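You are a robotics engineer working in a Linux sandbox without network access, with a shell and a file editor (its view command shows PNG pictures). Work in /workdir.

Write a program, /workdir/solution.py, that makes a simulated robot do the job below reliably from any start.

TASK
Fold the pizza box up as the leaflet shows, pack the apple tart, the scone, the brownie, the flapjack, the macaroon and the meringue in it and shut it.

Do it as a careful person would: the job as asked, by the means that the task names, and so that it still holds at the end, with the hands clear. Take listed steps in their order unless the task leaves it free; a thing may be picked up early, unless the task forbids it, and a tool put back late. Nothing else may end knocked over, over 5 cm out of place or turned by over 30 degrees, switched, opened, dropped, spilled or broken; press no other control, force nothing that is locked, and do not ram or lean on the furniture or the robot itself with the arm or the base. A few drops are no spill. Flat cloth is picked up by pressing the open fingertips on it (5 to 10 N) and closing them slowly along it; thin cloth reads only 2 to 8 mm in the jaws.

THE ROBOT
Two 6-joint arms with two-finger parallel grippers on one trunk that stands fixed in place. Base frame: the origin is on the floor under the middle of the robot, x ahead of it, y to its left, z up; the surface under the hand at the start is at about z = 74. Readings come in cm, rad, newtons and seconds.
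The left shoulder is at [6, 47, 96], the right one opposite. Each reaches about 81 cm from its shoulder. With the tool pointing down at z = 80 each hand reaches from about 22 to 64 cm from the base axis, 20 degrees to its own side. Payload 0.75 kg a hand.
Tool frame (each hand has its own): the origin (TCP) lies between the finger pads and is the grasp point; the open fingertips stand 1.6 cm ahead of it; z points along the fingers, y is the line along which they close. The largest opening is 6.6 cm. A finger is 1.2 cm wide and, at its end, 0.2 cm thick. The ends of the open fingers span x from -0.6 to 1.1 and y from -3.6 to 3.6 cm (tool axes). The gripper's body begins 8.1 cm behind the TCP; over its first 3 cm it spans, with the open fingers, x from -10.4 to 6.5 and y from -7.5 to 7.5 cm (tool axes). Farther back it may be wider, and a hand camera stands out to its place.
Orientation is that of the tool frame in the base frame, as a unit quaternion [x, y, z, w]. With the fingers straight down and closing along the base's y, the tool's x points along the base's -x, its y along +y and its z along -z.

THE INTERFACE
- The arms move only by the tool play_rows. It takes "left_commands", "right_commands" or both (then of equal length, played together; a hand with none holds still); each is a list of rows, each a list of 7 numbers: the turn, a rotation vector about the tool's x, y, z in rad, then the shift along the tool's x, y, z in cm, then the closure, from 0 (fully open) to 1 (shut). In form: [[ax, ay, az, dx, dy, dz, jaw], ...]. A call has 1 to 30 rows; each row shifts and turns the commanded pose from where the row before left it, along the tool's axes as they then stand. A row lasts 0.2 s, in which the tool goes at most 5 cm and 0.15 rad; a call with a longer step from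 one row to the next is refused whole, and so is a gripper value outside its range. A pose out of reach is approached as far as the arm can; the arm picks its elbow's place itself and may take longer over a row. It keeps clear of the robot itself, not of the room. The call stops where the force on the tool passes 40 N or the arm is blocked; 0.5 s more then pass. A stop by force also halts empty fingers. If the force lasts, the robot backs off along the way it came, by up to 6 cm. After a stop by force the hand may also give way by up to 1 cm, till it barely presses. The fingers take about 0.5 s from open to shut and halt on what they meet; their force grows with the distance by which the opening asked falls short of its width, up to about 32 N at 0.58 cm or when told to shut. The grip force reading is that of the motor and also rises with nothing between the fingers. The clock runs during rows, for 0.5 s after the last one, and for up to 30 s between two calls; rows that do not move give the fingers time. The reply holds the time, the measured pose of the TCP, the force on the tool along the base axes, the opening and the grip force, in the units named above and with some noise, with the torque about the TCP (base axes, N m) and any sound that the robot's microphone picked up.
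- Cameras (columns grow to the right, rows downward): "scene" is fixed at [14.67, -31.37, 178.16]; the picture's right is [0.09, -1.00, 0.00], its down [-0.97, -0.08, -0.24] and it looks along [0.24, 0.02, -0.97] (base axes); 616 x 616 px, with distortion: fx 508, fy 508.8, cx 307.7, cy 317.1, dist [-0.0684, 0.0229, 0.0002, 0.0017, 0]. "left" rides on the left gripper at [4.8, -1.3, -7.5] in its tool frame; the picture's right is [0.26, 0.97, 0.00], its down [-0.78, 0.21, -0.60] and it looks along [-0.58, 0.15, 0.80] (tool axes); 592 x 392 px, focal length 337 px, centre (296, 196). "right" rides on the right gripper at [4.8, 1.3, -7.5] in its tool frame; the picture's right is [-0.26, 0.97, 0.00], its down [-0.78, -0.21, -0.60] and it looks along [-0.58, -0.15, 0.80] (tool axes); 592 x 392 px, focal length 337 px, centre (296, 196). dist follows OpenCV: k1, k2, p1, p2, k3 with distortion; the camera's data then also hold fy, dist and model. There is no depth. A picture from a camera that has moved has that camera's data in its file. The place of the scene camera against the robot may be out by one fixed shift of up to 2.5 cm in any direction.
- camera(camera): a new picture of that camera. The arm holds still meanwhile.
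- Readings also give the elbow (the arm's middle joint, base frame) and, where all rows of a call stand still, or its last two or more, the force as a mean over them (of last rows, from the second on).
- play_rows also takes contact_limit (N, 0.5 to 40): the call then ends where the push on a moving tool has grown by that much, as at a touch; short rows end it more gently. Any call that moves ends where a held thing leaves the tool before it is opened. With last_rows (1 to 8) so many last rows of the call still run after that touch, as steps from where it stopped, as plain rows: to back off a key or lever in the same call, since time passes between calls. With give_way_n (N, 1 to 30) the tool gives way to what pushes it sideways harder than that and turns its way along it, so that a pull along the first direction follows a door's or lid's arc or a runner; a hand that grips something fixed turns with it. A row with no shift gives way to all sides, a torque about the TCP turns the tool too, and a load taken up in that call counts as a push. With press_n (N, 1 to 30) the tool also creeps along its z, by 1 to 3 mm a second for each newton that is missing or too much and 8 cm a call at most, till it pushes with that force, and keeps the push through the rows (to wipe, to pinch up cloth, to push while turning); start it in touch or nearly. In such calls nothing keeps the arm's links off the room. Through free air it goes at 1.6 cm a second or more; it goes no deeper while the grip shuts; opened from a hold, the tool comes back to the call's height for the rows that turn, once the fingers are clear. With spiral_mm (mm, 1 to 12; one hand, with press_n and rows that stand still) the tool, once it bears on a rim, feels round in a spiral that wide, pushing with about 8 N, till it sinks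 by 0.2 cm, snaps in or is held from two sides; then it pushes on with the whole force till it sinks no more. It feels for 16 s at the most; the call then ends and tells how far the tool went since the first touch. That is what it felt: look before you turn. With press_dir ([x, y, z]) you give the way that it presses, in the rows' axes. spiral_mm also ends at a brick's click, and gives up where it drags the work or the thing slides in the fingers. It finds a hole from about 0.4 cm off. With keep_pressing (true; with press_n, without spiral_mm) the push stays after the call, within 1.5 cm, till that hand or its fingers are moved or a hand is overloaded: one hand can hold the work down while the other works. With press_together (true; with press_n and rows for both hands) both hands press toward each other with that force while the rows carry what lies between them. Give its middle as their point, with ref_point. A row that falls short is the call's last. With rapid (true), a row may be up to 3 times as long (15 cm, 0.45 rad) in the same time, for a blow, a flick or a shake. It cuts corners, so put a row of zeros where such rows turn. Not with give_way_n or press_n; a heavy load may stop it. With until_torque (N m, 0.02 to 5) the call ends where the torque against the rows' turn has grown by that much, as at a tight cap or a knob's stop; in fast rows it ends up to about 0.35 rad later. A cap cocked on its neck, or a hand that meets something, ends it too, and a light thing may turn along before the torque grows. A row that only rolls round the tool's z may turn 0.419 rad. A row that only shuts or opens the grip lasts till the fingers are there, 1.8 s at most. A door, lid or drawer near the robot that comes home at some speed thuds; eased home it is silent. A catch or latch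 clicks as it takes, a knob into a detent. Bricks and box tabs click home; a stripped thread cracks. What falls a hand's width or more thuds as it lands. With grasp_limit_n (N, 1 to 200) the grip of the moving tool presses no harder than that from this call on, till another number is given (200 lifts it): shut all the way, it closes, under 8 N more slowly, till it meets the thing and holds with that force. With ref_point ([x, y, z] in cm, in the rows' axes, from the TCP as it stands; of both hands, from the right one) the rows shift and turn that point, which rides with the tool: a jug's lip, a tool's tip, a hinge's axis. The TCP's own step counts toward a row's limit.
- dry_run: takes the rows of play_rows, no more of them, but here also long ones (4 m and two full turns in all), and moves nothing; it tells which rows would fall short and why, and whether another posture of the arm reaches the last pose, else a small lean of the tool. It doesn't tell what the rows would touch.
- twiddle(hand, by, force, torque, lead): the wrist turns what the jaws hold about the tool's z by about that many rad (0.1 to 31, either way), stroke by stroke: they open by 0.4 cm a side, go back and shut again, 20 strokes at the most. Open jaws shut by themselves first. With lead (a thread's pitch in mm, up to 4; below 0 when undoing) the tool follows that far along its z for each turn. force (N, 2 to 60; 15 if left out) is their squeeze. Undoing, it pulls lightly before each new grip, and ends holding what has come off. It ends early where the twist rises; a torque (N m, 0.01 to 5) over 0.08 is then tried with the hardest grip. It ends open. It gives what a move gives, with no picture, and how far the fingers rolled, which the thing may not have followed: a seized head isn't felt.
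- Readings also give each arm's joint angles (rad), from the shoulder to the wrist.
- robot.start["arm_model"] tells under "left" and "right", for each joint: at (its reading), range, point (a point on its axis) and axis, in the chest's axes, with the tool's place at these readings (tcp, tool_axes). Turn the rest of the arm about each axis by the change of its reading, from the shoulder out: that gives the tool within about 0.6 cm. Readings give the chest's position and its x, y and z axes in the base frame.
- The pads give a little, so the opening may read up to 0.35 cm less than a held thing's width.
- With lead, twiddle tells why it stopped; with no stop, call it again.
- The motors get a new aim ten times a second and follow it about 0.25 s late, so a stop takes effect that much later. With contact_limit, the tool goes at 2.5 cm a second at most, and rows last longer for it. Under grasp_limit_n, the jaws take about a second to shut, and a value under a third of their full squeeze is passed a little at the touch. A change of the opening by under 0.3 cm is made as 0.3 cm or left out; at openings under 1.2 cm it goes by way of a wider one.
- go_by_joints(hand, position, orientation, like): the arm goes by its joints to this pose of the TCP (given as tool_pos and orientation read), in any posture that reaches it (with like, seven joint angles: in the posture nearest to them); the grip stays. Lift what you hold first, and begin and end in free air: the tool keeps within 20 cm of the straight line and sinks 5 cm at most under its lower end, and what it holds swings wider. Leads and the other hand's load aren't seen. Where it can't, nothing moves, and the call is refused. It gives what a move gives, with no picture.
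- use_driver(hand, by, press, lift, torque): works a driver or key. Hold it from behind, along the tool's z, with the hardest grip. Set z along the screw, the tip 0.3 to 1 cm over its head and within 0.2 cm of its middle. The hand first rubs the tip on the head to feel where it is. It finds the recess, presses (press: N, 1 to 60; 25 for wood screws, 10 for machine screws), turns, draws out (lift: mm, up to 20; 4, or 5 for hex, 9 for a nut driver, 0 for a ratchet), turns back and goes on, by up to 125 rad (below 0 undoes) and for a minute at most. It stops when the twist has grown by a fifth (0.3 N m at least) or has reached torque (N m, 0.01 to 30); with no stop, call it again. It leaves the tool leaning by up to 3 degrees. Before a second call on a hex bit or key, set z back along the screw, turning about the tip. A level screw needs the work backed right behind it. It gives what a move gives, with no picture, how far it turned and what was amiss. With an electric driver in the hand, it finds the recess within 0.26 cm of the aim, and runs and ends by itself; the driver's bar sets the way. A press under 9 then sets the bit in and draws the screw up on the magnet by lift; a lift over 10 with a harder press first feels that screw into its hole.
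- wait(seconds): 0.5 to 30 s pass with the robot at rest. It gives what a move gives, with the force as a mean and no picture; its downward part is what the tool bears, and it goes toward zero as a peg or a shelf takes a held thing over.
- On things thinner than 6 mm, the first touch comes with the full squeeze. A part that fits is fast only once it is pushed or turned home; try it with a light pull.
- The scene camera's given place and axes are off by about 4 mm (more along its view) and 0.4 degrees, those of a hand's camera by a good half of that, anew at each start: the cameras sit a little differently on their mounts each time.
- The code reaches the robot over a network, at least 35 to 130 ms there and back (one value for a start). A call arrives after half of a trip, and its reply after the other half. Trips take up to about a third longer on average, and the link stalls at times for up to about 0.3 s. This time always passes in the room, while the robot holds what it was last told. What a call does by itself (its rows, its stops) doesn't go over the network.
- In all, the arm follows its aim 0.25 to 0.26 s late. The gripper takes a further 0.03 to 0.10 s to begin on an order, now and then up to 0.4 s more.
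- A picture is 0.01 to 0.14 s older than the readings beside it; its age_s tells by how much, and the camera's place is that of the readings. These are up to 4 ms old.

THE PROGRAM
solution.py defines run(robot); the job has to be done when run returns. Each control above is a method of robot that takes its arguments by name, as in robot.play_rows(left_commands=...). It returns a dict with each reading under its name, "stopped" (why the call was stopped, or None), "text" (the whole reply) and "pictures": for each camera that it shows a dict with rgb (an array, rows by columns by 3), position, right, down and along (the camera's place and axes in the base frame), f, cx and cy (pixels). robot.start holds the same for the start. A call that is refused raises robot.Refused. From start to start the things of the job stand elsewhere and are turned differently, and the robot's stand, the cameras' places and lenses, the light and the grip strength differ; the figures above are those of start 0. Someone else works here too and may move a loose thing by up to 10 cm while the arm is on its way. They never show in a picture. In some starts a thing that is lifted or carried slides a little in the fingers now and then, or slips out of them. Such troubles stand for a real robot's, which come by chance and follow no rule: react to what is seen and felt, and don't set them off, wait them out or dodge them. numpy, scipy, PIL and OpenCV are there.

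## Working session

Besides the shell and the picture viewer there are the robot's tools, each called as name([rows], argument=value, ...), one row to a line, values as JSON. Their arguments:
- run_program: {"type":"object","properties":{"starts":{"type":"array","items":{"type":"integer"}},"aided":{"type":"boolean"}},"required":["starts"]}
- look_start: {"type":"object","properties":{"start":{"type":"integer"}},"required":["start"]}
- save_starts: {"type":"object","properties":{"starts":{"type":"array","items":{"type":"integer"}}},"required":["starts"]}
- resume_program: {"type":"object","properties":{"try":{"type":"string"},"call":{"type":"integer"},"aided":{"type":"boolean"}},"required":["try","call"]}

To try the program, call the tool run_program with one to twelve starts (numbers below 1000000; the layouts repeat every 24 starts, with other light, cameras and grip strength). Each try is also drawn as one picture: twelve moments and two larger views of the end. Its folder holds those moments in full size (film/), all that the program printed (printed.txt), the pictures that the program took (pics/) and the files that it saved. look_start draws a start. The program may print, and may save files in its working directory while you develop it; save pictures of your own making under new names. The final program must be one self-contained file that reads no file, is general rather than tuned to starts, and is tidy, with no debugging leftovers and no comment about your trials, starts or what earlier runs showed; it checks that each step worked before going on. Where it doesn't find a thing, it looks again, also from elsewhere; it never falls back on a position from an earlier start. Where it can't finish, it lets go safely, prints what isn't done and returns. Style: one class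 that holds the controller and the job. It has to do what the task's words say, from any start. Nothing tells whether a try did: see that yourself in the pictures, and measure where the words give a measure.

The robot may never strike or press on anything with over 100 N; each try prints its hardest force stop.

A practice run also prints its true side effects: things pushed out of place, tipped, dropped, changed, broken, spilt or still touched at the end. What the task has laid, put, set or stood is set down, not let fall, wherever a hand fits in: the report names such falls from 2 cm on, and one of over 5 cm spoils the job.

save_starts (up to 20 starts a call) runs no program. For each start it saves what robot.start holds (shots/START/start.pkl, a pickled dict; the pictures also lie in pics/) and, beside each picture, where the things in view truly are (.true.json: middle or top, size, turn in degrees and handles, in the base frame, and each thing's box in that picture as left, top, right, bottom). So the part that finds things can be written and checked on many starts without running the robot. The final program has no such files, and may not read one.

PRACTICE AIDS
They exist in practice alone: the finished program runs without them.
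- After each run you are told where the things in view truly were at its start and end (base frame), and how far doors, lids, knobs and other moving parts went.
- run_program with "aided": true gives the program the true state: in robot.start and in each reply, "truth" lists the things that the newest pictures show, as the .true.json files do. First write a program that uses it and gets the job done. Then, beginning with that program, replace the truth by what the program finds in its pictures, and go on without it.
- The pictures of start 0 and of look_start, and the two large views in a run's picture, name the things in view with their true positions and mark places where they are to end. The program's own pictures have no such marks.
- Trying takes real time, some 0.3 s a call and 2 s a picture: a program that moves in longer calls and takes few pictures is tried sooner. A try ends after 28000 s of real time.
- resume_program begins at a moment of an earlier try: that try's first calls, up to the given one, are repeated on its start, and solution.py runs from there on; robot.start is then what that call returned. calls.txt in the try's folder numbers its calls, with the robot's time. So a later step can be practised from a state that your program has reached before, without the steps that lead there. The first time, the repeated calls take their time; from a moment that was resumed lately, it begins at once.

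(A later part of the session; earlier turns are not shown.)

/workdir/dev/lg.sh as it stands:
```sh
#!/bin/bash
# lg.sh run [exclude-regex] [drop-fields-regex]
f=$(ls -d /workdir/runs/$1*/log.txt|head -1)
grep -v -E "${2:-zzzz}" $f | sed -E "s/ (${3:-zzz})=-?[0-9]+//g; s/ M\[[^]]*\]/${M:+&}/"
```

```bash
cd /workdir; ls runs | tail -12; dev/lg.sh 079_start21 "level|rolled|calibrate" | awk '/mark ears/{f=1} f' | head -120 | cut -c1-210
```

```text
073_start9
074_start9
075_start9
076_start9
077_start9
078_start14
078_start21
078_start5
079_start12
079_start14
079_start21
079_start5
== mark ears at call 276, t=452.0
279 LOOK17 q 0.81 err [0.05 0.17] -0.4 
-- prise inner wall 0.2
284 touch: op 6.58/0 F[1 1 5] [0.1 0.9 0.5][0.1 -5.6 -0.3] box 39.0,-46.8,183.8 Rfe=87 Rs=78 Lfe=88 Ls=80
285 slid: op 6.60/1 F[2 7 5] [-0. 1. 0.5][0.1 -5.6 -0.3] box 39.0,-46.8,183.8 Rfe=87 Rs=78 Lfe=88 Ls=80
292 pinch b -0.56: op 5.98/8 F[-1 13 29] [0. 1.1 -0. ][0. -4.9 -0.3] box 39.0,-46.7,183.8 Rfe=86 Rs=78 Lfe=88 Ls=80
309 off: op 6.51/0 F[0 0 -3] [-0. 0.8 4. ][-0.1 -5.7 4.7] box 38.9,-47.3,183.8 Rfe=86 Rs=78 Iw=20 Lfe=88 Ls=80
312 LOOK18 q 0.78 err [-0.03  0.16] -0.3 Fw=-2/-0 Wt=25/0 Iw=1/20
-- prise inner wall 20.5
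318 touch: op 6.46/0 F[2 1 10] [0.2 1.2 0.5][0.2 -5.2 -0.3] box 38.9,-47.3,183.8 Rfe=86 Rs=78 Iw=20 Lfe=88 Ls=80
319 slid: op 6.55/2 F[0 6 3] [0. 1.5 0.5][0.1 -5. -0.3] box 38.9,-47.3,183.8 Rfe=86 Rs=78 Iw=20 Lfe=88 Ls=80
327 pinch b -0.51: op 6.10/9 F[0 11 26] [0.1 1.6 -0. ][0.1 -4.5 -0.3] box 38.9,-47.3,183.8 Rfe=86 Rs=78 Iw=20 Lfe=88 Ls=80
339 off: op 6.60/0 F[-1 1 -3] [0.2 -0.2 5.3][0.2 -6.8 5.9] box 38.8,-49.0,184.1 Rfe=86 Rs=78 Iw=35 Lfe=87 Ls=80
342 LOOK19 q 0.58 err [-0.03  0.26] -0.6 Fw=13/-0 Wt=5/0 Iw=20/35
-- prise inner wall 34.9
347 touch: op 5.91/0 F[0 0 3] [0.3 1.1 0.5][0.2 -4.8 -0.3] box 38.8,-49.0,184.1 Rfe=86 Rs=78 Iw=35 Lfe=87 Ls=80
348 slid: op 5.98/2 F[2 7 6] [0.2 1.2 0.4][0.2 -4.8 -0.3] box 38.8,-49.0,184.1 Rfe=86 Rs=78 Iw=35 Lfe=87 Ls=80
355 pinch b -0.56: op 3.75/2 F[-1 4 26] [0.2 1.3 -0. ][0.1 -2.5 -0.3] box 38.8,-49.0,184.1 Rfe=86 Rs=78 Wt=4 Iw=50 Lfe=87 Ls=80
360 off: op 6.60/0 F[0 -1 -2] [0.4 1. 6.2][0.3 -5.6 6.7] box 38.8,-49.6,183.8 Rfe=86 Rs=78 Iw=37 Lfe=87 Ls=80
363 LOOK20 q 0.83 err [-0.01  0.22] -0.4 Fw=0/-0 Wt=4/1 Iw=37/37
-- crease_wall_top
367 down inset 1.6: op 6.55/0 F[2 3 17] [0.3 1.5 -0. ][0.2 -5. -0.1] box 38.8,-49.6,183.8 Rfe=86 Rs=78 Iw=37 Lfe=87 Ls=80
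371 lift 14: op 2.48/13 F[0 9 31] [0.3 1.5 -0. ][0.2 -1. -0.2] box 38.8,-49.6,183.8 Rfe=86 Rs=78 Wt=10 Iw=70 Lfe=87 Ls=80
372 lift 15: op 2.42/14 F[1 10 29] [0.3 1.5 -0. ][0.3 -0.9 -0.1] box 38.8,-49.6,183.8 Rfe=86 Rs=78 Wt=14 Iw=72 Lfe=87 Ls=80
373 lift 15: op 2.37/13 F[-1 10 31] [0.3 1.5 -0. ][0.3 -0.9 -0.1] box 38.8,-49.6,183.8 Rfe=86 Rs=78 Wt=20 Iw=70 Lfe=87 Ls=80
374 lift 15: op 2.32/16 F[-1 10 28] [0.3 1.5 -0. ][0.2 -0.8 0. ] box 38.8,-49.6,183.8 Rfe=86 Rs=78 Wt=28 Iw=66 Lfe=87 Ls=80
375 lift 15: op 2.28/14 F[0 10 27] [0.3 1.5 -0. ][0.2 -0.8 0.1] box 38.8,-49.6,183.8 Rfe=86 Rs=78 Wt=35 Iw=61 Lfe=87 Ls=80
376 lift 15: op 2.23/13 F[-3 10 31] [0.3 1.5 -0. ][0.2 -0.7 0.2] box 38.8,-49.6,183.8 Rfe=86 Rs=78 Wt=42 Iw=57 Lfe=87 Ls=80
377 lift 15: op 2.16/16 F[-1 9 30] [0.3 1.5 -0. ][0.3 -0.7 0.3] box 38.8,-49.6,183.8 Rfe=86 Rs=78 Wt=49 Iw=53 Lfe=87 Ls=80
378 lift 15: op 2.09/13 F[0 10 27] [0.3 1.5 -0. ][0.2 -0.6 0.3] box 38.8,-49.6,183.8 Rfe=86 Rs=78 Wt=57 Iw=52 Lfe=87 Ls=80
379 lift 15: op 2.00/14 F[-1 9 26] [0.3 1.5 -0. ][0.2 -0.5 0.4] box 38.8,-49.6,183.8 Rfe=86 Rs=78 Wt=66 Iw=51 Lfe=87 Ls=80
380 lift 16: op 1.89/13 F[0 10 28] [0.3 1.5 0. ][0.3 -0.4 0.5] box 38.8,-49.6,183.7 Rfe=86 Rs=78 Wt=76 Iw=48 Lfe=87 Ls=80
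381 lift 16: op 1.66/13 F[-1 10 24] [0.3 1.4 0.1][0.3 -0.2 0.5] box 38.8,-49.6,183.7 Rfe=86 Rs=78 Wt=90 Iw=38 Lfe=87 Ls=80
386 lift 16: op 1.98/6 F[-1 8 31] [0.3 1.3 -0. ][0.2 -0.6 -0.2] box 38.7,-49.9,183.4 Rfe=86 Rs=78 Wt=47 Iw=39 Lfe=87 Ls=80
387 lift 18: op 1.73/14 F[-1 8 30] [0.2 1.3 -0. ][0.2 -0.4 -0.1] box 38.7,-49.9,183.4 Rfe=86 Rs=78 Wt=70 Iw=39 Lfe=87 Ls=80
388 lift 20: op 1.56/19 F[0 9 27] [0.3 1.3 -0. ][0.2 -0.2 -0.1] box 38.7,-49.9,183.4 Rfe=86 Rs=78 Wt=84 Iw=27 Lfe=87 Ls=80
392 off: op 4.49/0 F[0 0 -2] [0.9 1.7 5.9][0.7 -2.8 5.7] box 38.6,-50.4,183.3 Rfe=86 Rs=78 Wt=44 Iw=37 Lfe=87 Ls=80
395 LOOK21 q 0.61 err [-0.01  0.17] -0.4 Fw=33/-0 Wt=4/44 Iw=37/37
-- prise front wall -0.0
401 touch: op 6.58/0 F[1 0 5] [0.3 0.2 0.5][0.2 -6.4 -0.3] box 38.6,-50.4,183.3 Rfe=86 Rs=78 Wt=44 Iw=37 Lfe=87 Ls=80
402 slid: op 6.60/1 F[2 8 6] [0.1 0.2 0.5][0.2 -6.3 -0.3] box 38.6,-50.4,183.3 Rfe=86 Rs=78 Wt=44 Iw=37 Lfe=87 Ls=80
409 pinch b -0.22: op 5.89/9 F[-1 12 32] [0.1 0.3 -0. ][0.2 -5.6 -0.3] box 38.6,-50.4,183.3 Rfe=86 Rs=78 Wt=54 Iw=37 Lfe=87 Ls=80
426 off: op 6.60/0 F[0 0 -3] [0.5 -0.1 4.1][0.5 -6.7 4.7] box 38.4,-51.3,183.1 Rfe=87 Rs=77 Fw=20 Wt=50 Iw=39 Lfe=88 Ls=80
429 LOOK22 q 0.77 err [0.03 0.14] -0.5 Fw=23/20 Wt=46/50 Iw=37/39
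-- prise front wall 19.7
435 touch: op 6.58/0 F[1 1 7] [0.1 0.8 0.5][0.1 -5.7 -0.3] box 38.4,-51.3,183.1 Rfe=87 Rs=77 Fw=20 Wt=50 Iw=39 Lfe=88 Ls=80
436 slid: op 6.60/0 F[1 7 5] [0. 0.9 0.5][0.2 -5.7 -0.3] box 38.4,-51.3,183.1 Rfe=87 Rs=77 Fw=20 Wt=50 Iw=39 Lfe=88 Ls=80
  [443] STOP row 2: the force on the tool passed its limit at 43 N (the readings ar
444 pinch b -0.59: op 5.15/2 F[4 7 16] [0.1 0.6 -0. ][0.1 -4.6 -0.3] box 38.5,-51.5,183.3 Rfe=86 Rs=77 Fw=24 Wt=52 Iw=39 Lfe=88 Ls=80
  [446] STOP row 5: the force on the tool passed its limit at 41 N (the readings ar
456 off: op 6.55/0 F[0 0 -3] [0.6 0.3 5.8][0.5 -6.3 6.4] box 38.7,-52.2,183.1 Rfe=87 Rs=77 Fw=37 Wt=50 Iw=35 Lfe=88 Ls=80
459 LOOK23 q 0.81 err [0.02 0.15] -0.7 Fw=40/37 Wt=46/50 Iw=34/35
-- roll_in
464 on: op 6.55/0 F[0 0 2] [-0.1 -2.3 7.3][-0.2 -8.9 7.3] box 38.7,-52.2,183.1 Rfe=87 Rs=77 Fw=37 Wt=50 Iw=35 Lfe=88 Ls=80
465 lever (-0.3, 6.8, 6.6, 0): op 6.55/0 F[2 1 2] [-0. -1. 6.9][-0.1 -7.6 6.9] box 38.8,-52.5,183.0 Rfe=86 Rs=77 Fw=41 Wt=55 Iw=41 Lfe=88 Ls=80
466 lever (1.4, 6.3, 6.0, 1): op 6.14/0 F[1 1 2] [-0. 0. 6.3][-0.2 -6.1 6.3] box 38.7,-53.3,183.3 Rfe=86 Rs=77 Fw=44 Wt=61 Iw=45 Lfe=88 Ls=80
467 lever (3.0, 5.6, 5.4, 2): op 5.52/0 F[-2 0 9] [-0.1 1.8 5.7][-0.2 -3.7 5.7] box 38.7,-53.4,183.3 Rfe=107 Rs=80 Fw=59 Wt=63 Iw=47 Lfe=102 Ls=81
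468 lever (3.8, 4.9, 5.0, 3): op 4.97/0 F[0 0 10] [-0.1 2.6 5. ][-0.2 -2.3 5. ] box 38.7,-53.4,183.3 Rfe=121 Rs=90 Fw=67 Wt=66 Iw=48 Lfe=115 Ls=90
  [469] STOP row 3: the force on the tool passed its limit at 42 N (the readings ar
469 lever (3.9, 4.0, 4.4, 5): op 4.46/3 F[-2 1 8] [-0.1 2.6 4.8][-0.1 -1.8 4.8] box 38.7,-53.3,183.3 Rfe=122 Rs=92 Fw=67 Wt=67 Iw=50 Lfe=114 Ls=92
  [470] STOP row 4: the force on the tool passed its limit at 55 N (the readings ar
470 lever (3.7, 3.3, 3.9, 6): op 4.32/6 F[0 0 4] [-0.1 2.5 4.8][-0.2 -1.8 4.8] box 38.8,-53.3,183.4 Rfe=122 Rs=92 Fw=66 Wt=67 Iw=50 Lfe=104 Ls=91
  [471] STOP row 5: the force on the tool passed its limit at 44 N (the readings ar
471 lever (2.9, 2.35, 3.0, 3): op 4.00/3 F[1 2 3] [-0.1 2.2 4.9][-0.2 -1.8 4.9] box 38.8,-53.4,183.3 Rfe=121 Rs=92 Fw=66 Wt=67 Iw=50 Lfe=97 Ls=90
  [472] STOP row 6: the force on the tool passed its limit at 51 N (the readings ar
472 lever (1.8, 1.7, 1.9, 1): op 4.14/0 F[0 2 6] [-0.2 2. 4.9][-0.3 -2.2 4.9] box 38.9,-53.4,183.1 Rfe=120 Rs=92 Fw=66 Wt=66 Iw=52 Lfe=95 Ls=90
  [473] STOP row 6: the force on the tool passed its limit at 49 N (the readings ar
473 lever (0.8, 1.4, 0.9, 0): op 3.29/3 F[0 1 4] [-0.4 1.5 5. ][-0.5 -1.8 5. ] box 38.9,-53.4,183.3 Rfe=114 Rs=91 Fw=64 Wt=68 Iw=50 Lfe=91 Ls=90
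474 pinch: op 0.00/8 F[2 0 2] [-0.4 0.7 5.1][-0.4 0.7 5.1] box 38.9,-52.7,182.8 Rfe=104 Rs=89 Fw=58 Wt=69 Iw=50 Lfe=88 Ls=90
476 ease: op 0.00/8 F[1 0 9] [-0.4 0.6 5.1][-0.4 0.6 5.1] box 38.9,-52.7,182.8 Rfe=104 Rs=89 Fw=57 Wt=69 Iw=50 Lfe=88 Ls=90
478 off: op 2.99/0 F[0 1 -2] [-0.5 0.7 11. ][-0.6 -2.3 11. ] box 38.8,-54.1,183.6 Rfe=87 Rs=79 Fw=38 Wt=50 Iw=40 Lfe=88 Ls=81
481 LOOK24 q 0.78 err [0.05 0.22] -0.6 Fw=41/38 Wt=39/50 Iw=47/40
-- roll_in
484 on: op 6.60/0 F[1 1 1] [-0.2 -2.1 7.1][-0.3 -8.7 7.1] box 38.8,-54.1,183.6 Rfe=87 Rs=79 Fw=38 Wt=50 Iw=40 Lfe=88 Ls=81
485 lever (-0.3, 6.8, 6.6, 0): op 6.60/0 F[2 1 2] [-0.1 -1. 6.7][-0.2 -7.6 6.7] box 38.8,-54.3,183.6 Rfe=87 Rs=79 Fw=41 Wt=56 Iw=41 Lfe=88 Ls=81
486 lever (1.4, 6.3, 6.0, 1): op 5.98/0 F[1 0 2] [-0.1 -0.2 6.3][-0.2 -6.2 6.3] box 38.9,-55.3,183.7 Rfe=86 Rs=79 Fw=43 Wt=61 Iw=45 Lfe=88 Ls=81
487 lever (3.0, 5.6, 5.4, 2): op 5.36/0 F[0 1 8] [-0.1 1.3 5.8][-0.2 -4.1 5.8] box 38.9,-55.4,183.7 Rfe=100 Rs=80 Fw=55 Wt=64 Iw=47 Lfe=96 Ls=81
488 lever (3.8, 4.9, 5.0, 3): op 5.06/1 F[0 0 9] [-0.1 2.4 5.1][-0.2 -2.7 5.1] box 38.9,-55.4,183.7 Rfe=117 Rs=88 Fw=64 Wt=66 Iw=49 Lfe=111 Ls=88
489 lever (3.9, 4.0, 4.4, 5): op 4.46/0 F[-8 1 32] [-0.1 2.4 4.9][-0.2 -2. 4.9] box 38.9,-55.4,183.7 Rfe=118 Rs=92 Fw=65 Wt=64 Iw=55 Lfe=112 Ls=91
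  [490] STOP row 2: the force on the tool passed its limit at 53 N (the readings ar
490 lever (3.7, 3.3, 3.9, 6): op 4.23/5 F[1 2 6] [-0.1 2.3 4.9][-0.2 -1.9 4.9] box 38.9,-55.4,183.6 Rfe=119 Rs=92 Fw=66 Wt=62 Iw=56 Lfe=110 Ls=92
  [491] STOP row 5: the force on the tool passed its limit at 48 N (the readings ar
491 lever (2.9, 2.35, 3.0, 3): op 3.98/5 F[0 1 6] [-0.1 2.1 4.9][-0.2 -1.9 4.9] box 39.0,-55.4,183.6 Rfe=111 Rs=92 Fw=65 Wt=63 Iw=56 Lfe=101 Ls=91
  [492] STOP row 6: the force on the tool passed its limit at 50 N (the readings ar
492 lever (1.8, 1.7, 1.9, 1): op 3.52/4 F[-2 1 6] [-0.2 1.7 5. ][-0.3 -1.9 4.9] box 39.0,-55.5,183.4 Rfe=100 Rs=91 Fw=65 Wt=65 Iw=53 Lfe=94 Ls=90
  [493] STOP row 6: the force on the tool passed its limit at 48 N (the readings ar
493 lever (0.8, 1.4, 0.9, 0): op 2.99/3 F[0 2 4] [-0.2 1.3 5. ][-0.3 -1.7 5. ] box 39.1,-55.5,183.3 Rfe=92 Rs=90 Fw=63 Wt=68 Iw=49 Lfe=88 Ls=90
494 pinch: op 0.85/0 F[-1 -1 4] [-0.3 0.5 5.1][-0.3 -0.3 5.1] box 39.1,-55.4,183.4 Rfe=88 Rs=90 Fw=60 Wt=69 Iw=48 Lfe=88 Ls=90
496 ease: op 0.00/26 F[1 0 8] [-0.3 0.2 5.1][-0.3 0.2 5.1] box 39.1,-55.3,183.4 Rfe=87 Rs=89 Fw=54 Wt=69 Iw=49 Lfe=87 Ls=89
498 off: op 2.99/0 F[-1 0 -2] [-0.3 0.3 11.1][-0.4 -2.7 11. ] box 39.1,-56.7,183.6 Rfe=87 Rs=79 Fw=38 Wt=50 Iw=40 Lfe=88 Ls=81
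501 LOOK25 q 0.83 err [-0.06  0.14] -0.4 Fw=40/38 Wt=40/50 Iw=47/40
-- roll_in
504 on: op 6.60/0 F[1 0 2] [-0. -1.9 7.1][-0. -8.5 7.1] box 39.1,-56.7,183.6 Rfe=87 Rs=79 Fw=38 Wt=50 Iw=40 Lfe=88 Ls=81
505 lever (-0.3, 6.8, 6.6, 0): op 6.60/0 F[1 1 2] [0. -1. 6.8][-0.1 -7.6 6.8] box 39.1,-57.0,183.6 Rfe=87 Rs=79 Fw=41 Wt=56 Iw=41 Lfe=88 Ls=81
506 lever (1.4, 6.3, 6.0, 1): op 5.98/0 F[1 0 2] [0. -0.1 6.3][-0.1 -6. 6.3] box 39.0,-57.8,183.8 Rfe=86 Rs=79 Fw=44 Wt=61 Iw=45 Lfe=88 Ls=81
507 lever (3.0, 5.6, 5.4, 2): op 5.36/0 F[-2 0 9] [-0. 1.3 5.7][-0.1 -4. 5.7] box 39.0,-58.1,183.8 Rfe=102 Rs=80 Fw=55 Wt=64 Iw=48 Lfe=97 Ls=82
508 lever (3.8, 4.9, 5.0, 3): op 5.06/0 F[0 1 9] [-0. 2.4 5. ][-0.1 -2.7 5. ] box 39.0,-58.1,183.8 Rfe=117 Rs=90 Fw=64 Wt=67 Iw=49 Lfe=112 Ls=90
509 lever (3.9, 4.0, 4.4, 5): op 4.42/0 F[-11 1 35] [-0. 2.5 4.8][-0.1 -1.9 4.8] box 39.0,-58.1,183.8 Rfe=120 Rs=92 Fw=66 Wt=63 Iw=55 Lfe=114 Ls=92
  [510] STOP row 2: the force on the tool passed its limit at 56 N (the readings ar
510 lever (3.7, 3.3, 3.9, 6): op 4.30/6 F[-2 0 5] [0. 2.4 4.8][-0.1 -1.9 4.8] box 39.1,-58.1,183.7 Rfe=120 Rs=92 Fw=66 Wt=63 Iw=56 Lfe=109 Ls=91
  [511] STOP row 5: the force on the tool passed its limit at 48 N (the readings ar
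511 lever (2.9, 2.35, 3.0, 3): op 4.07/4 F[0 2 6] [-0. 2.2 4.9][-0.1 -1.8 4.9] box 39.2,-58.1,183.7 Rfe=118 Rs=92 Fw=66 Wt=64 Iw=54 Lfe=108 Ls=91
  [512] STOP row 5: the force on the tool passed its limit at 44 N (the readings ar
512 lever (1.8, 1.7, 1.9, 1): op 4.42/0 F[0 2 5] [-0. 2. 4.9][-0.1 -2.4 4.9] box 39.3,-58.3,183.6 Rfe=106 Rs=91 Fw=65 Wt=62 Iw=56 Lfe=101 Ls=91
  [513] STOP row 6: the force on the tool passed its limit at 48 N (the readings ar
513 lever (0.8, 1.4, 0.9, 0): op 3.68/5 F[0 1 6] [-0.1 1.8 4.9][-0.2 -1.9 4.9] box 39.3,-58.2,183.7 Rfe=99 Rs=91 Fw=65 Wt=62 Iw=56 Lfe=96 Ls=91
514 pinch: op 0.00/22 F[-1 0 4] [-0.2 -0.1 5. ][-0.2 -0.1 5. ] box 39.4,-58.5,183.7 Rfe=87 Rs=90 Fw=51 Wt=69 Iw=50 Lfe=87 Ls=90
516 ease: op 0.00/22 F[1 0 9] [-0.2 -0.2 5. ][-0.2 -0.2 5. ] box 39.4,-58.5,183.7 Rfe=87 Rs=90 Fw=50 Wt=69 Iw=50 Lfe=87 Ls=90
518 off: op 2.99/0 F[1 1 -1] [-0.3 -0. 10.9][-0.5 -3. 10.9] box 39.3,-59.7,184.3 Rfe=87 Rs=79 Fw=38 Wt=50 Iw=40 Lfe=88 Ls=81
521 LOOK26 q 0.86 err [-0.04  0.14] -0.6 Fw=39/38 Wt=39/50 Iw=49/40
-- roll_in
525 on: op 6.60/0 F[1 0 1] [0.1 -2. 7.1][-0. -8.6 7.1] box 39.3,-59.7,184.3 Rfe=87 Rs=79 Fw=38 Wt=50 Iw=40 Lfe=88 Ls=81
526 lever (-0.3, 6.8, 6.6, 0): op 6.60/0 F[0 0 2] [0.1 -1. 6.7][0.1 -7.6 6.7] box 39.3,-60.0,184.3 Rfe=87 Rs=79 Fw=40 Wt=56 Iw=42 Lfe=88 Ls=81
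527 lever (1.4, 6.3, 6.0, 1): op 5.98/0 F[-2 1 3] [0.2 -0.1 6. ][0.1 -6. 6. ] box 39.2,-60.6,184.6 Rfe=86 Rs=79 Fw=43 Wt=63 Iw=47 Lfe=88 Ls=81
528 lever (3.0, 5.6, 5.4, 2): op 5.36/0 F[-5 1 10] [0.1 1.7 5.5][-0. -3.7 5.6] box 39.2,-60.7,184.6 Rfe=109 Rs=82 Fw=59 Wt=64 Iw=48 Lfe=104 Ls=83
529 lever (3.8, 4.9, 5.0, 3): op 5.06/1 F[-4 0 12] [0.1 2.6 4.9][-0. -2.5 4.9] box 39.2,-60.7,184.6 Rfe=123 Rs=92 Fw=68 Wt=68 Iw=48 Lfe=118 Ls=92
  [530] STOP row 3: the force on the tool passed its limit at 41 N (the readings ar
530 lever (3.9, 4.0, 4.4, 5): op 4.44/0 F[-2 2 7] [0.1 2.6 4.8][0. -1.9 4.9] box 39.2,-60.7,184.4 Rfe=123 Rs=92 Fw=67 Wt=68 Iw=48 Lfe=116 Ls=92
  [531] STOP row 4: the force on the tool passed its limit at 52 N (the readings ar
531 lever (3.7, 3.3, 3.9, 6): op 4.07/6 F[-1 1 5] [0.1 2.4 4.9][0. -1.7 4.9] box 39.3,-60.7,184.4 Rfe=123 Rs=92 Fw=67 Wt=68 Iw=48 Lfe=107 Ls=91
```

View /workdir/start0/pics/000_scene.png

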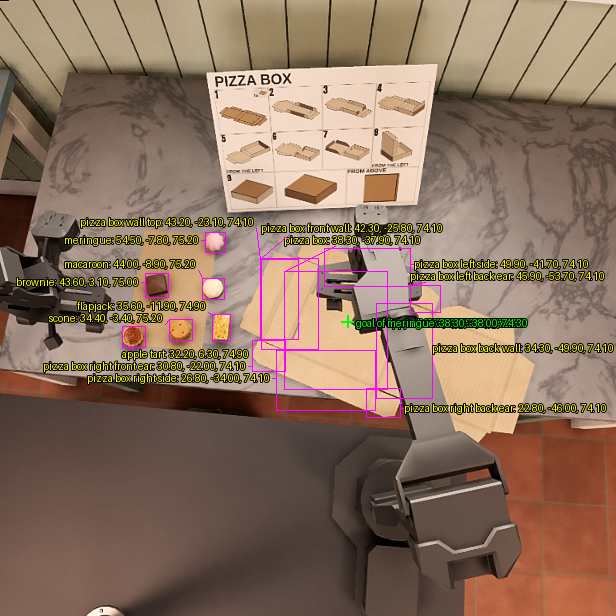

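```bash
cd /workdir; for f in runs/0[0-7]*/log.txt; do n=$(grep -c -E "Fw=(7[5-9]|8[0-9]|9[0-9])" $f); if [ $n -gt 0 ]; then echo "$f $n : $(grep -o -E "Fw=(7[5-9]|8[0-9]|9[0-9]) (Wt=-?[0-9]+ )?Iw=[0-9]+" $f | uniq | head -7 | tr '\n' ';')"; fi; done | cut -c1-220 | head -30
```

```text
runs/037_start9/log.txt 4 : 
runs/038_start9/log.txt 10 : 
runs/043_start9/log.txt 6 : 
runs/044_start9/log.txt 2 : 
runs/046_start9/log.txt 19 : 
runs/047_start9/log.txt 17 : 
runs/048_start9/log.txt 1 : 
runs/055_start9/log.txt 2 : 
runs/056_start9/log.txt 11 : 
runs/057_start9/log.txt 3 : 
runs/058_start9/log.txt 2 : 
runs/059_start9/log.txt 11 : 
runs/060_start9/log.txt 12 : 
runs/061_start9/log.txt 12 : 
runs/062_start9/log.txt 13 : 
runs/063_start9/log.txt 4 : 
runs/066_start9/log.txt 45 : 
runs/067_start9/log.txt 13 : 
runs/068_start9/log.txt 18 : 
runs/069_start9/log.txt 32 : 
runs/070_start9/log.txt 69 : 
runs/071_start9/log.txt 82 : 
runs/072_start9/log.txt 17 : 
runs/074_start9/log.txt 10 : 
runs/075_start9/log.txt 10 : 
runs/076_start9/log.txt 2 : 
runs/079_start12/log.txt 29 : 
runs/079_start14/log.txt 102 : 
runs/079_start21/log.txt 16 : Fw=76 Wt=57 Iw=35;Fw=76 Wt=64 Iw=47;Fw=76 Wt=64 Iw=48;Fw=76 Wt=62 Iw=49;Fw=75 Wt=62 Iw=50;Fw=78 Wt=62 Iw=44;Fw=76 Wt=61 Iw=46;
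```

```bash
cd /workdir; dev/lg.sh 079_start21 "level|calibrate" | awk '/mark cal/{f=1} /mark sides/{f=0} f' | head -75 | cut -c1-170; grep "mark" runs/079_start21/log.txt
```

```text
== mark cal at call 28, t=46.7
31 LOOK1 q 0.91 err [-0.06  0.05] -0.2 
-- prise right side 0.0
37 touch: op 6.55/0 F[2 0 5] [-0.5 0. 0.7][6. -0. -0.] box 52.6,-32.8,185.4 
38 slid: op 6.60/0 F[-6 -1 5] [-1.5 0.2 0.8][5.1 0.1 0. ] box 52.6,-32.8,185.4 
45 pinch b -0.18: op 6.07/16 F[-12 -1 29] [-1.3 0.5 0.2][4.8 0.3 -0. ] box 52.9,-32.8,185.2 
46 rolled -0: op 6.07/20 F[-13 -1 26] [-1.3 0.5 0.2][4.8 0.3 0.1] box 53.0,-32.8,185.2 
47 rolled 1: op 6.05/19 F[-11 -1 26] [-1.3 0.4 0.2][4.8 0.3 0.3] box 53.0,-32.8,185.3 Rs=3
48 rolled 3: op 6.05/19 F[-11 -1 27] [-1.3 0.5 0.2][4.8 0.3 0.4] box 53.0,-32.7,185.4 Rs=5
49 rolled 5: op 6.03/18 F[-11 -1 27] [-1.3 0.5 0.3][4.8 0.4 0.7] box 53.0,-32.7,185.3 Rs=8
50 rolled 7: op 6.03/18 F[-12 -1 27] [-1.3 0.5 0.3][4.7 0.4 0.9] box 53.0,-32.7,185.3 Rs=10
51 rolled 10: op 5.98/16 F[-12 -1 29] [-1.3 0.5 0.2][4.6 0.4 1.2] box 53.0,-32.7,185.3 Rs=14
52 rolled 13: op 5.98/16 F[-10 -1 27] [-1.3 0.5 0.3][4.6 0.4 1.5] box 53.0,-32.7,185.3 Rs=18
53 rolled 17: op 5.93/15 F[-10 -1 27] [-1.3 0.5 0.3][4.4 0.4 1.9] box 53.1,-32.7,185.4 Rs=22
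54 rolled 22: op 5.89/14 F[-10 -1 25] [-1.3 0.5 0.3][4.2 0.4 2.3] box 53.1,-32.7,185.4 Rs=28
55 rolled 27: op 5.80/11 F[-9 -1 24] [-1.3 0.5 0.3][3.9 0.4 2.8] box 53.1,-32.7,185.4 Rs=35
56 rolled 33: op 5.70/8 F[-8 -1 22] [-1.3 0.5 0.3][3.6 0.4 3.3] box 53.1,-32.7,185.4 Rs=42
57 rolled 39: op 5.59/6 F[-6 0 19] [-1.3 0.6 0.3][3.1 0.5 3.7] box 53.1,-32.7,185.4 Rs=49
58 rolled 45: op 5.47/5 F[-6 -1 18] [-1.3 0.6 0.3][2.6 0.5 4. ] box 53.1,-32.7,185.4 Rs=56
59 rolled 48: op 5.36/5 F[-7 0 17] [-1.3 0.6 0.3][2.4 0.5 4.2] box 53.1,-32.7,185.4 Rs=59
62 off: op 6.51/0 F[2 0 -2] [-0.5 0.7 3.5][6. 0.5 4.2] box 53.1,-32.7,185.5 Rs=29
65 LOOK2 q 0.88 err [0.06 0.11] -0.1 Rs=27/29
-- prise right side 29.0
68 touch: op 6.51/0 F[0 0 3] [-1.1 -0.1 1.2][5.3 -0.1 0.4] box 53.1,-32.7,185.4 Rs=29
69 slid: op 6.51/0 F[-2 0 1] [-2.2 -0.1 1.2][4.3 -0.2 0.4] box 53.1,-32.7,185.4 Rs=29
75 pinch b -0.09: op 6.21/6 F[-12 -2 24] [-2. 0.2 0.4][4.2 -0. 0.1] box 53.1,-32.7,185.6 Rs=29
76 rolled 4: op 5.82/4 F[-7 0 19] [-2. 0.2 0.4][3.8 0.2 0.6] box 53.1,-32.7,185.6 Rs=36
77 rolled 10: op 5.57/7 F[-7 -1 20] [-2. 0.2 0.4][3.6 0.2 1.2] box 53.1,-32.7,185.6 Rs=45
78 rolled 16: op 5.38/4 F[-7 0 19] [-1.9 0.2 0.4][3.3 0.2 1.7] box 53.1,-32.7,185.7 Rs=54
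79 rolled 22: op 5.15/4 F[-5 0 16] [-2. 0.3 0.4][2.9 0.2 2.1] box 53.1,-32.7,185.7 Rs=62
80 rolled 28: op 4.88/6 F[-5 0 16] [-2. 0.3 0.4][2.4 0.2 2.5] box 53.1,-32.7,185.7 Rs=71
81 rolled 34: op 4.60/5 F[-4 0 13] [-2. 0.3 0.4][2. 0.3 2.8] box 53.1,-32.7,185.7 Rs=79
82 rolled 40: op 4.23/4 F[-5 0 13] [-1.9 0.4 0.4][1.5 0.3 3. ] box 53.1,-32.7,185.7 Rs=87
83 rolled 46: op 3.86/4 F[-5 0 13] [-1.7 0.4 0.4][1.1 0.3 3.1] box 53.1,-32.7,185.7 Rs=94
84 rolled 48: op 3.52/3 F[-6 0 13] [-1.6 0.4 0.4][0.8 0.3 3. ] box 53.1,-32.7,185.7 Rs=100
87 off: op 6.60/0 F[0 1 -2] [-0.6 0.4 5.4][5.9 0.3 6.1] box 53.2,-32.7,185.7 Rs=50
90 LOOK3 q 0.91 err [0.09 0.16] -0.1 Rs=49/50
-- fold_over right side 50.3 139 40
94 down inset 2.7 to 139 lean 40: op 6.55/0 F[-2 1 16] [-2.6 -0. -0. ][4. -0.1 0. ] box 53.2,-32.7,185.7 Rs=50
98 fold 139: op 1.56/1 F[-5 -1 19] [-2.1 -0. 0.1][-0.9 -0. 1.1] box 53.0,-32.7,185.9 Rs=130
102 off: op 6.60/0 F[-1 0 -2] [-1.9 0. 5.8][4.7 -0. 6. ] box 53.2,-32.7,186.0 Rs=71
105 LOOK4 q 0.75 err [-0.05  0.13] -0.5 Rs=72/71
-- fold_over right side 71.0 139 40
110 down inset 4.2 to 139 lean 40: op 6.53/0 F[-2 0 16] [-3.8 0. -0. ][2.7 -0. 0. ] box 53.2,-32.7,186.0 Rs=71
114 fold 139: op 2.71/0 F[-5 -1 19] [-3.6 0.1 0.1][-1.5 0.1 1.9] box 53.1,-32.7,186.0 Rs=130
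118 off: op 6.46/0 F[1 0 -2] [-3.2 0. 5.8][3.2 0. 6. ] box 53.2,-32.7,186.0 Rs=75
121 LOOK5 q 0.78 err [0.01 0.09] -0.4 Rs=75/75
-- fold_over right side 74.9 142 40
125 down inset 4.5 to 142 lean 40: op 6.42/0 F[-2 0 18] [-4.3 0. -0. ][2.1 -0. 0. ] box 53.2,-32.7,186.0 Rs=75
129 fold 142: op 2.71/0 F[-4 -1 18] [-3.9 0.1 0.1][-1.8 0.1 1.9] box 53.1,-32.7,186.0 Rs=134
133 off: op 6.60/0 F[0 0 -2] [-3.7 0.1 5.6][2.9 0. 5.8] box 53.1,-32.7,186.0 Rs=78
136 LOOK6 q 0.76 err [-0.07  0.02] -0.5 Rs=77/78
-- slide_box right side 42 -46 180
138 astride: op 2.42/0 F[-2 0 2] [-0.7 3.9 3.2][1.7 3.9 2.7] box 53.1,-32.7,186.0 Rs=78
139 gripped: op 0.18/34 F[-2 0 1] [0.4 3.9 2.9][0.6 3.9 2.9] box 53.2,-32.7,186.0 Rs=78
140 carried: op 0.18/33 F[2 0 0] [0.5 4. 2.9][0.7 4. 2.9] box 42.2,-45.7,181.8 Rs=78
144 LOOK7 q 0.71 err [0.03 0.13] -0.2 Rs=76/78
148 LOOK8 q 0.92 err [-0.09  0.13] -0.1 
-- prise left side 0.0
152 touch: op 6.58/0 F[-1 0 4] [1.1 -0.1 0.7][-5.5 -0.1 -0.1] box 42.2,-45.7,181.8 Rs=78
153 slid: op 6.60/1 F[9 0 5] [0.9 -0.1 0.6][-5.6 0. -0.1] box 41.4,-45.8,182.5 Rs=78
160 pinch b -0.21: op 5.93/9 F[11 0 32] [1. 0. 0.1][-5. 0.1 -0.1] box 41.5,-45.7,182.4 Rs=78
161 rolled -0: op 5.89/19 F[13 0 30] [1. 0. 0.1][-4.9 0.1 -0. ] box 41.5,-45.7,182.4 Rs=78
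162 rolled 1: op 5.89/18 F[12 0 28] [1. 0. 0.1][-4.9 0. 0.1] box 41.5,-45.7,182.4 Rs=78 Ls=3
163 rolled 3: op 5.87/18 F[12 0 28] [1. 0. 0.1][-4.9 0. 0.3] box 41.5,-45.7,182.3 Rs=78 Ls=5
164 rolled 5: op 5.87/18 F[12 0 29] [1. -0. 0.1][-4.9 0. 0.5] box 41.4,-45.7,182.1 Rs=78 Ls=7
165 rolled 7: op 5.84/18 F[13 0 26] [0.9 -0. 0.1][-4.9 0. 0.7] box 41.4,-45.7,182.1 Rs=78 Ls=10
166 rolled 10: op 5.82/17 F[11 1 29] [0.9 0. 0.1][-4.9 0. 1. ] box 41.4,-45.7,182.1 Rs=78 Ls=13
167 rolled 13: op 5.80/16 F[12 1 28] [0.9 -0. 0.1][-4.8 0.1 1.3] box 41.4,-45.7,182.1 Rs=78 Ls=17
168 rolled 17: op 5.77/15 F[11 0 28] [0.9 -0. 0.2][-4.6 0. 1.7] box 41.4,-45.7,182.1 Rs=78 Ls=22
169 rolled 22: op 5.73/13 F[10 1 26] [0.9 -0. 0.2][-4.5 0. 2.2] box 41.4,-45.7,182.1 Rs=78 Ls=28
170 rolled 27: op 5.66/11 F[7 1 24] [0.8 -0.1 0.2][-4.2 0. 2.7] box 41.4,-45.7,182.1 Rs=78 Ls=34
171 rolled 33: op 5.57/9 F[9 0 19] [0.8 -0.1 0.3][-3.9 0. 3.2] box 41.4,-45.7,182.0 Rs=78 Ls=41
172 rolled 39: op 5.50/5 F[7 2 20] [0.8 0. 0.3][-3.6 0.1 3.7] box 41.4,-45.7,182.0 Rs=78 Ls=48
173 rolled 45: op 5.36/4 F[9 0 16] [0.8 0.1 0.4][-3.1 0.2 4.1] box 41.3,-45.7,182.3 Rs=78 Ls=54
== mark cal at call 28, t=46.7
== mark sides at call 242, t=374.1
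== mark ears at call 276, t=452.0
```

```bash
cd /workdir; ls runs/079_start21; ls runs/079_start21/pics | wc -l; ls runs/079_start21/pics | head -20; head -40 runs/079_start21/calls.txt | cut -c1-150; tail -3 runs/079_start21/calls.txt; ls -la --time-style=full-iso runs/079_start21/*.pkl runs/079_start21/calls.txt solution.py
```

```text
calls.txt
film
film.png
log.txt
looks.pkl
mark_cal.pkl
mark_ears.pkl
mark_sides.pkl
pics
printed.txt
solution.py
96
000_left.json
000_left.png
000_right.json
000_right.png
000_scene.json
000_scene.png
004_scene.json
004_scene.png
007_right.json
007_right.png
011_right.json
011_right.png
015_right.json
015_right.png
018_right.json
018_right.png
022_right.json
022_right.png
025_right.json
025_right.png
1 2.6 s play_rows
2 6.5 s play_rows
3 6.5 s camera
4 9.9 s play_rows
5 10.9 s wait
6 11.0 s camera
7 13.7 s play_rows
8 14.8 s wait
9 14.8 s camera
10 18.5 s play_rows
11 19.6 s wait
12 19.6 s camera
13 21.9 s play_rows
14 23.0 s wait
15 23.1 s camera
16 27.0 s play_rows
17 28.0 s wait
18 28.1 s camera
19 30.3 s play_rows
20 31.3 s wait
21 31.4 s camera
22 36.5 s play_rows
23 37.6 s wait
24 37.6 s camera
25 44.3 s play_rows
26 45.3 s wait
27 45.4 s camera
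28 46.7 s wait
29 49.6 s play_rows
30 50.7 s wait
31 50.8 s camera
32 52.9 s play_rows
33 53.6 s play_rows
34 54.6 s play_rows
35 55.9 s play_rows
36 57.0 s play_rows
37 58.2 s play_rows
38 59.4 s play_rows
39 60.9 s play_rows
40 62.1 s play_rows
708 1125.3 s camera
709 1130.7 s play_rows
710 1130.7 s camera
-rw-r--r-- 1 agent agent   15118 1970-01-01 00:00:00.000000000 +0000 runs/079_start21/calls.txt
-rw-r--r-- 1 agent agent 3262196 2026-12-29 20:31:20.108826166 +0000 runs/079_start21/looks.pkl
-rw-r--r-- 1 agent agent    7497 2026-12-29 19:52:37.821462458 +0000 runs/079_start21/mark_cal.pkl
-rw-r--r-- 1 agent agent    7594 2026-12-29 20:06:38.594423186 +0000 runs/079_start21/mark_ears.pkl
-rw-r--r-- 1 agent agent    7535 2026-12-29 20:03:58.627439338 +0000 runs/079_start21/mark_sides.pkl
-rw-r--r-- 1 agent agent   63079 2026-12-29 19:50:19.907745205 +0000 solution.py
```

```bash
cd /workdir; for s in 5 14; do echo "=== $s"; M=1 dev/lg.sh 079_start$s "level|rolled|calibrate" "Rs|Ls|Rfe|Lfe" | awk '/-- crease_wall_top/{f++} f==1 || (f==2 && S==14)' S=$s | head -36 | sed -E 's/ box [-0-9.,]+//' | cut -c1-150; done
```

```text
=== 5
-- crease_wall_top
360 down inset 1.9: op 6.51/0 F[4 4 15] M[-0.5 0.2 -0. ] [-0. 2. 0.3][-0.1 -4.5 0.3] Iw=54
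364 lift 14: op 2.90/12 F[1 9 28] M[-0.3 0.3 -0. ] [-0. 2.1 0.2][-0. -0.8 0. ] Wt=4 Iw=82
365 lift 15: op 2.86/15 F[0 10 28] M[-0.7 0.4 -0. ] [-0. 2.1 0.2][-0. -0.8 0.1] Wt=10 Iw=82
366 lift 15: op 2.86/15 F[-1 10 28] M[-0.8 0.5 -0. ] [-0. 2.1 0.3][-0. -0.8 0.2] Wt=12 Iw=81
367 lift 15: op 2.86/15 F[-1 9 30] M[-0.8 0.4 -0. ] [-0.1 2.1 0.2][-0. -0.8 0.3] Wt=14 Iw=81
368 lift 15: op 2.86/15 F[-1 10 30] M[-0.7 0.4 -0. ] [-0.1 2.1 0.2][-0.1 -0.8 0.4] Wt=14 Iw=83
369 lift 15: op 2.84/14 F[0 10 26] M[-0.6 0.4 0. ] [-0.1 2. 0.2][-0.1 -0.8 0.5] Wt=14 Iw=85
370 lift 15: op 2.82/13 F[0 10 26] M[-0.5 0.4 0. ] [-0. 2. 0.3][-0. -0.8 0.6] Wt=14 Iw=88
371 lift 15: op 2.73/14 F[-4 8 30] M[-0.4 0.3 0. ] [-0. 2.1 0.3][-0. -0.6 0.7] Wt=14 Iw=99
372 lift 15: op 2.53/13 F[0 9 30] M[-0.2 0.4 0.2] [-0.1 2.1 0.3][-0.1 -0.4 0.8] Wt=13 Iw=114
373 lift 16: op 2.24/14 F[-2 9 23] M[0. 0.1 0.1] [-0.1 2. 0.3][-0.1 -0.1 0.8] Wt=8 Iw=132
374 lift 16: op 2.16/14 F[0 9 24] M[0.2 0.1 0.1] [-0.1 2.1 0.3][-0.1 -0. 0.9] Wt=7 Iw=135
375 lift 16: op 2.05/13 F[1 10 25] M[0.2 -0. 0.1] [-0.1 2. 0.3][-0.1 0.1 0.9] Wt=6 Iw=137
380 lift 16: op 2.88/16 F[-1 9 28] M[-0. 0.1 -0.1] [-0.1 2.1 0.2][-0.1 -0.8 -0. ] Iw=88
381 lift 18: op 2.86/16 F[1 10 38] M[-0.8 0.5 -0.1] [-0.1 2.1 0.2][-0.1 -0.8 0.1] Wt=6 Iw=88
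382 lift 20: op 2.82/18 F[0 10 31] M[-0.9 0.5 -0.1] [-0. 2.1 0.3][-0.1 -0.7 0.2] Wt=13 Iw=94
383 lift 20: op 2.82/18 F[-1 10 27] M[-0.8 0.4 -0.1] [-0.1 2.1 0.2][-0.1 -0.7 0.3] Wt=15 Iw=94
384 lift 20: op 2.82/19 F[-1 9 30] M[-0.8 0.5 0. ] [-0.1 2.1 0.2][-0.1 -0.7 0.4] Wt=15 Iw=95
385 lift 20: op 2.71/18 F[-2 9 28] M[-0.2 0.2 0. ] [-0.1 2.1 0.3][-0.1 -0.6 0.5] Wt=8 Iw=115
389 off: op 4.51/0 F[0 1 -2] M[0. -0.1 0.1] [0.3 2.5 6.2][0.3 -2. 6. ] Iw=75
392 LOOK21 q 0.45 err [-0.02  0.08] 0.1 Fw=31/1 Wt=3/1 Iw=54/75
=== 14
-- crease_wall_top
396 down inset 1.8: op 6.52/0 F[1 4 17] M[-0.6 0.2 -0.1] [0.2 1.9 0.2][0.3 -4.7 0.2] Iw=42
400 lift 14: op 2.71/15 F[2 9 25] M[-0.1 0. -0. ] [0.2 1.9 0.2][0.2 -0.8 0. ] Wt=7 Iw=77
401 lift 15: op 2.68/14 F[0 10 33] M[-0.8 0.2 0. ] [0.2 1.9 0.2][0.3 -0.8 0.1] Wt=12 Iw=76
402 lift 15: op 2.67/13 F[0 10 27] M[-0.7 0.3 -0. ] [0.2 1.9 0.2][0.2 -0.7 0.2] Wt=15 Iw=75
403 lift 15: op 2.66/13 F[-1 9 30] M[-0.7 0.2 0. ] [0.2 1.9 0.2][0.2 -0.7 0.2] Wt=17 Iw=75
404 lift 15: op 2.65/12 F[-1 9 31] M[-0.7 0.3 0. ] [0.2 1.9 0.2][0.2 -0.7 0.4] Wt=19 Iw=75
405 lift 15: op 2.63/14 F[-1 9 28] M[-0.6 0.3 0.1] [0.2 1.9 0.2][0.2 -0.7 0.4] Wt=22 Iw=75
406 lift 15: op 2.61/13 F[-1 9 26] M[-0.5 0.2 0.1] [0.3 1.9 0.2][0.3 -0.7 0.5] Wt=27 Iw=72
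407 lift 15: op 2.57/13 F[-1 10 29] M[-0.5 0.2 0. ] [0.2 1.9 0.2][0.2 -0.6 0.6] Wt=33 Iw=69
408 lift 15: op 2.52/13 F[-2 9 30] M[-0.4 0.3 0.1] [0.2 1.9 0.2][0.2 -0.5 0.7] Wt=39 Iw=65
409 lift 16: op 2.44/14 F[0 11 22] M[-0.2 0. -0. ] [0.2 1.9 0.3][0.2 -0.4 0.8] Wt=47 Iw=64
410 lift 16: op 1.53/4 F[-1 10 23] M[0. -0. 0.] [0.3 0.9 0.3][0.3 -0.6 0.7] Wt=46 Iw=60
415 lift 16: op 2.02/0 F[-2 6 32] M[-0.3 0. -0. ] [0.3 0.9 0.2][0.3 -1.1 0. ] Wt=27 Iw=47
416 lift 18: op 1.56/9 F[0 8 31] M[-0.3 0.2 0. ] [0.2 0.9 0.2][0.2 -0.7 0.1] Wt=35 Iw=52
420 off: op 4.55/0 F[0 0 -2] M[0. -0.1 -0. ] [0.5 1.2 6.8][0.4 -3.3 6.6] Wt=25 Iw=42
424 LOOK22 q 0.48 err [-0.02  0.13] 0.2 Fw=23/-0 Wt=5/25 Iw=44/42
-- crease_wall_top
431 down inset 1.9: op 6.51/0 F[-1 2 20] M[-0.6 0. -0.1] [0.2 2. 0.3][0.2 -4.5 0.2] Wt=25 Iw=42
435 lift 14: op 2.71/15 F[0 8 26] M[-0. 0. -0.] [0.1 2. 0.2][0.1 -0.7 0. ] Wt=34 Iw=54
436 lift 15: op 2.64/13 F[1 10 33] M[-0.5 0.3 0. ] [0.2 2.1 0.2][0.2 -0.6 0.1] Wt=40 Iw=52
437 lift 15: op 2.58/13 F[-1 10 31] M[-0.6 0.4 0. ] [0.1 2.1 0.2][0.1 -0.5 0.2] Wt=48 Iw=52
438 lift 15: op 2.54/15 F[-1 9 30] M[-0.5 0.4 -0. ] [0.2 2. 0.2][0.2 -0.5 0.3] Wt=54 Iw=51
439 lift 15: op 2.51/14 F[-1 9 31] M[-0.6 0.4 0. ] [0.2 2.1 0.2][0.2 -0.4 0.4] Wt=57 Iw=50
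440 lift 15: op 2.48/13 F[0 10 27] M[-0.5 0.3 0. ] [0.2 2.1 0.2][0.2 -0.4 0.5] Wt=62 Iw=49
441 lift 15: op 2.42/14 F[-2 9 27] M[-0.4 0.1 0. ] [0.2 2. 0.3][0.2 -0.4 0.6] Wt=68 Iw=48
442 lift 15: op 2.33/14 F[-3 8 31] M[-0.3 0.1 0.1] [0.2 2. 0.3][0.2 -0.2 0.6] Wt=77 Iw=45
443 lift 15: op 2.22/13 F[0 9 28] M[-0.1 0.2 0.1] [0.2 2.1 0.2][0.2 -0.1 0.7] Wt=86 Iw=43
444 lift 16: op 2.05/13 F[-1 9 22] M[-0.1 -0. 0. ] [0.2 2. 0.3][0.2 0. 0.7] Wt=97 Iw=35
445 lift 16: op 2.00/12 F[-2 9 27] M[-0.3 0. 0. ] [0.2 2. 0.2][0.2 0.1 0.8] Wt=101 Iw=33
446 lift 16: op 1.95/14 F[1 10 24] M[-0.1 -0.1 0. ] [0.2 2.1 0.3][0.2 0.2 0.8] Wt=104 Iw=31
451 lift 16: op 2.29/9 F[-1 7 31] M[-0.2 0. -0.1] [0.2 2.1 0.2][0.1 -0.2 0. ] Wt=74 Iw=42
452 lift 18: op 2.16/21 F[0 9 30] M[-0.7 0.3 0. ] [0.2 2.1 0.2][0.1 -0.1 0.1] Wt=87 Iw=30
453 lift 20: op 2.15/21 F[1 11 26] M[-0.6 0.3 -0. ] [0.2 2.1 0.2][0.1 -0.1 0.2] Wt=89 Iw=29
454 lift 20: op 2.15/20 F[-2 10 31] M[-0.6 0.4 0. ] [0.2 2.1 0.2][0.1 -0.1 0.2] Wt=91 Iw=29
455 lift 20: op 2.15/20 F[-2 10 30] M[-0.6 0.3 0. ] [0.1 2.1 0.2][0.1 -0. 0.3] Wt=93 Iw=29
```

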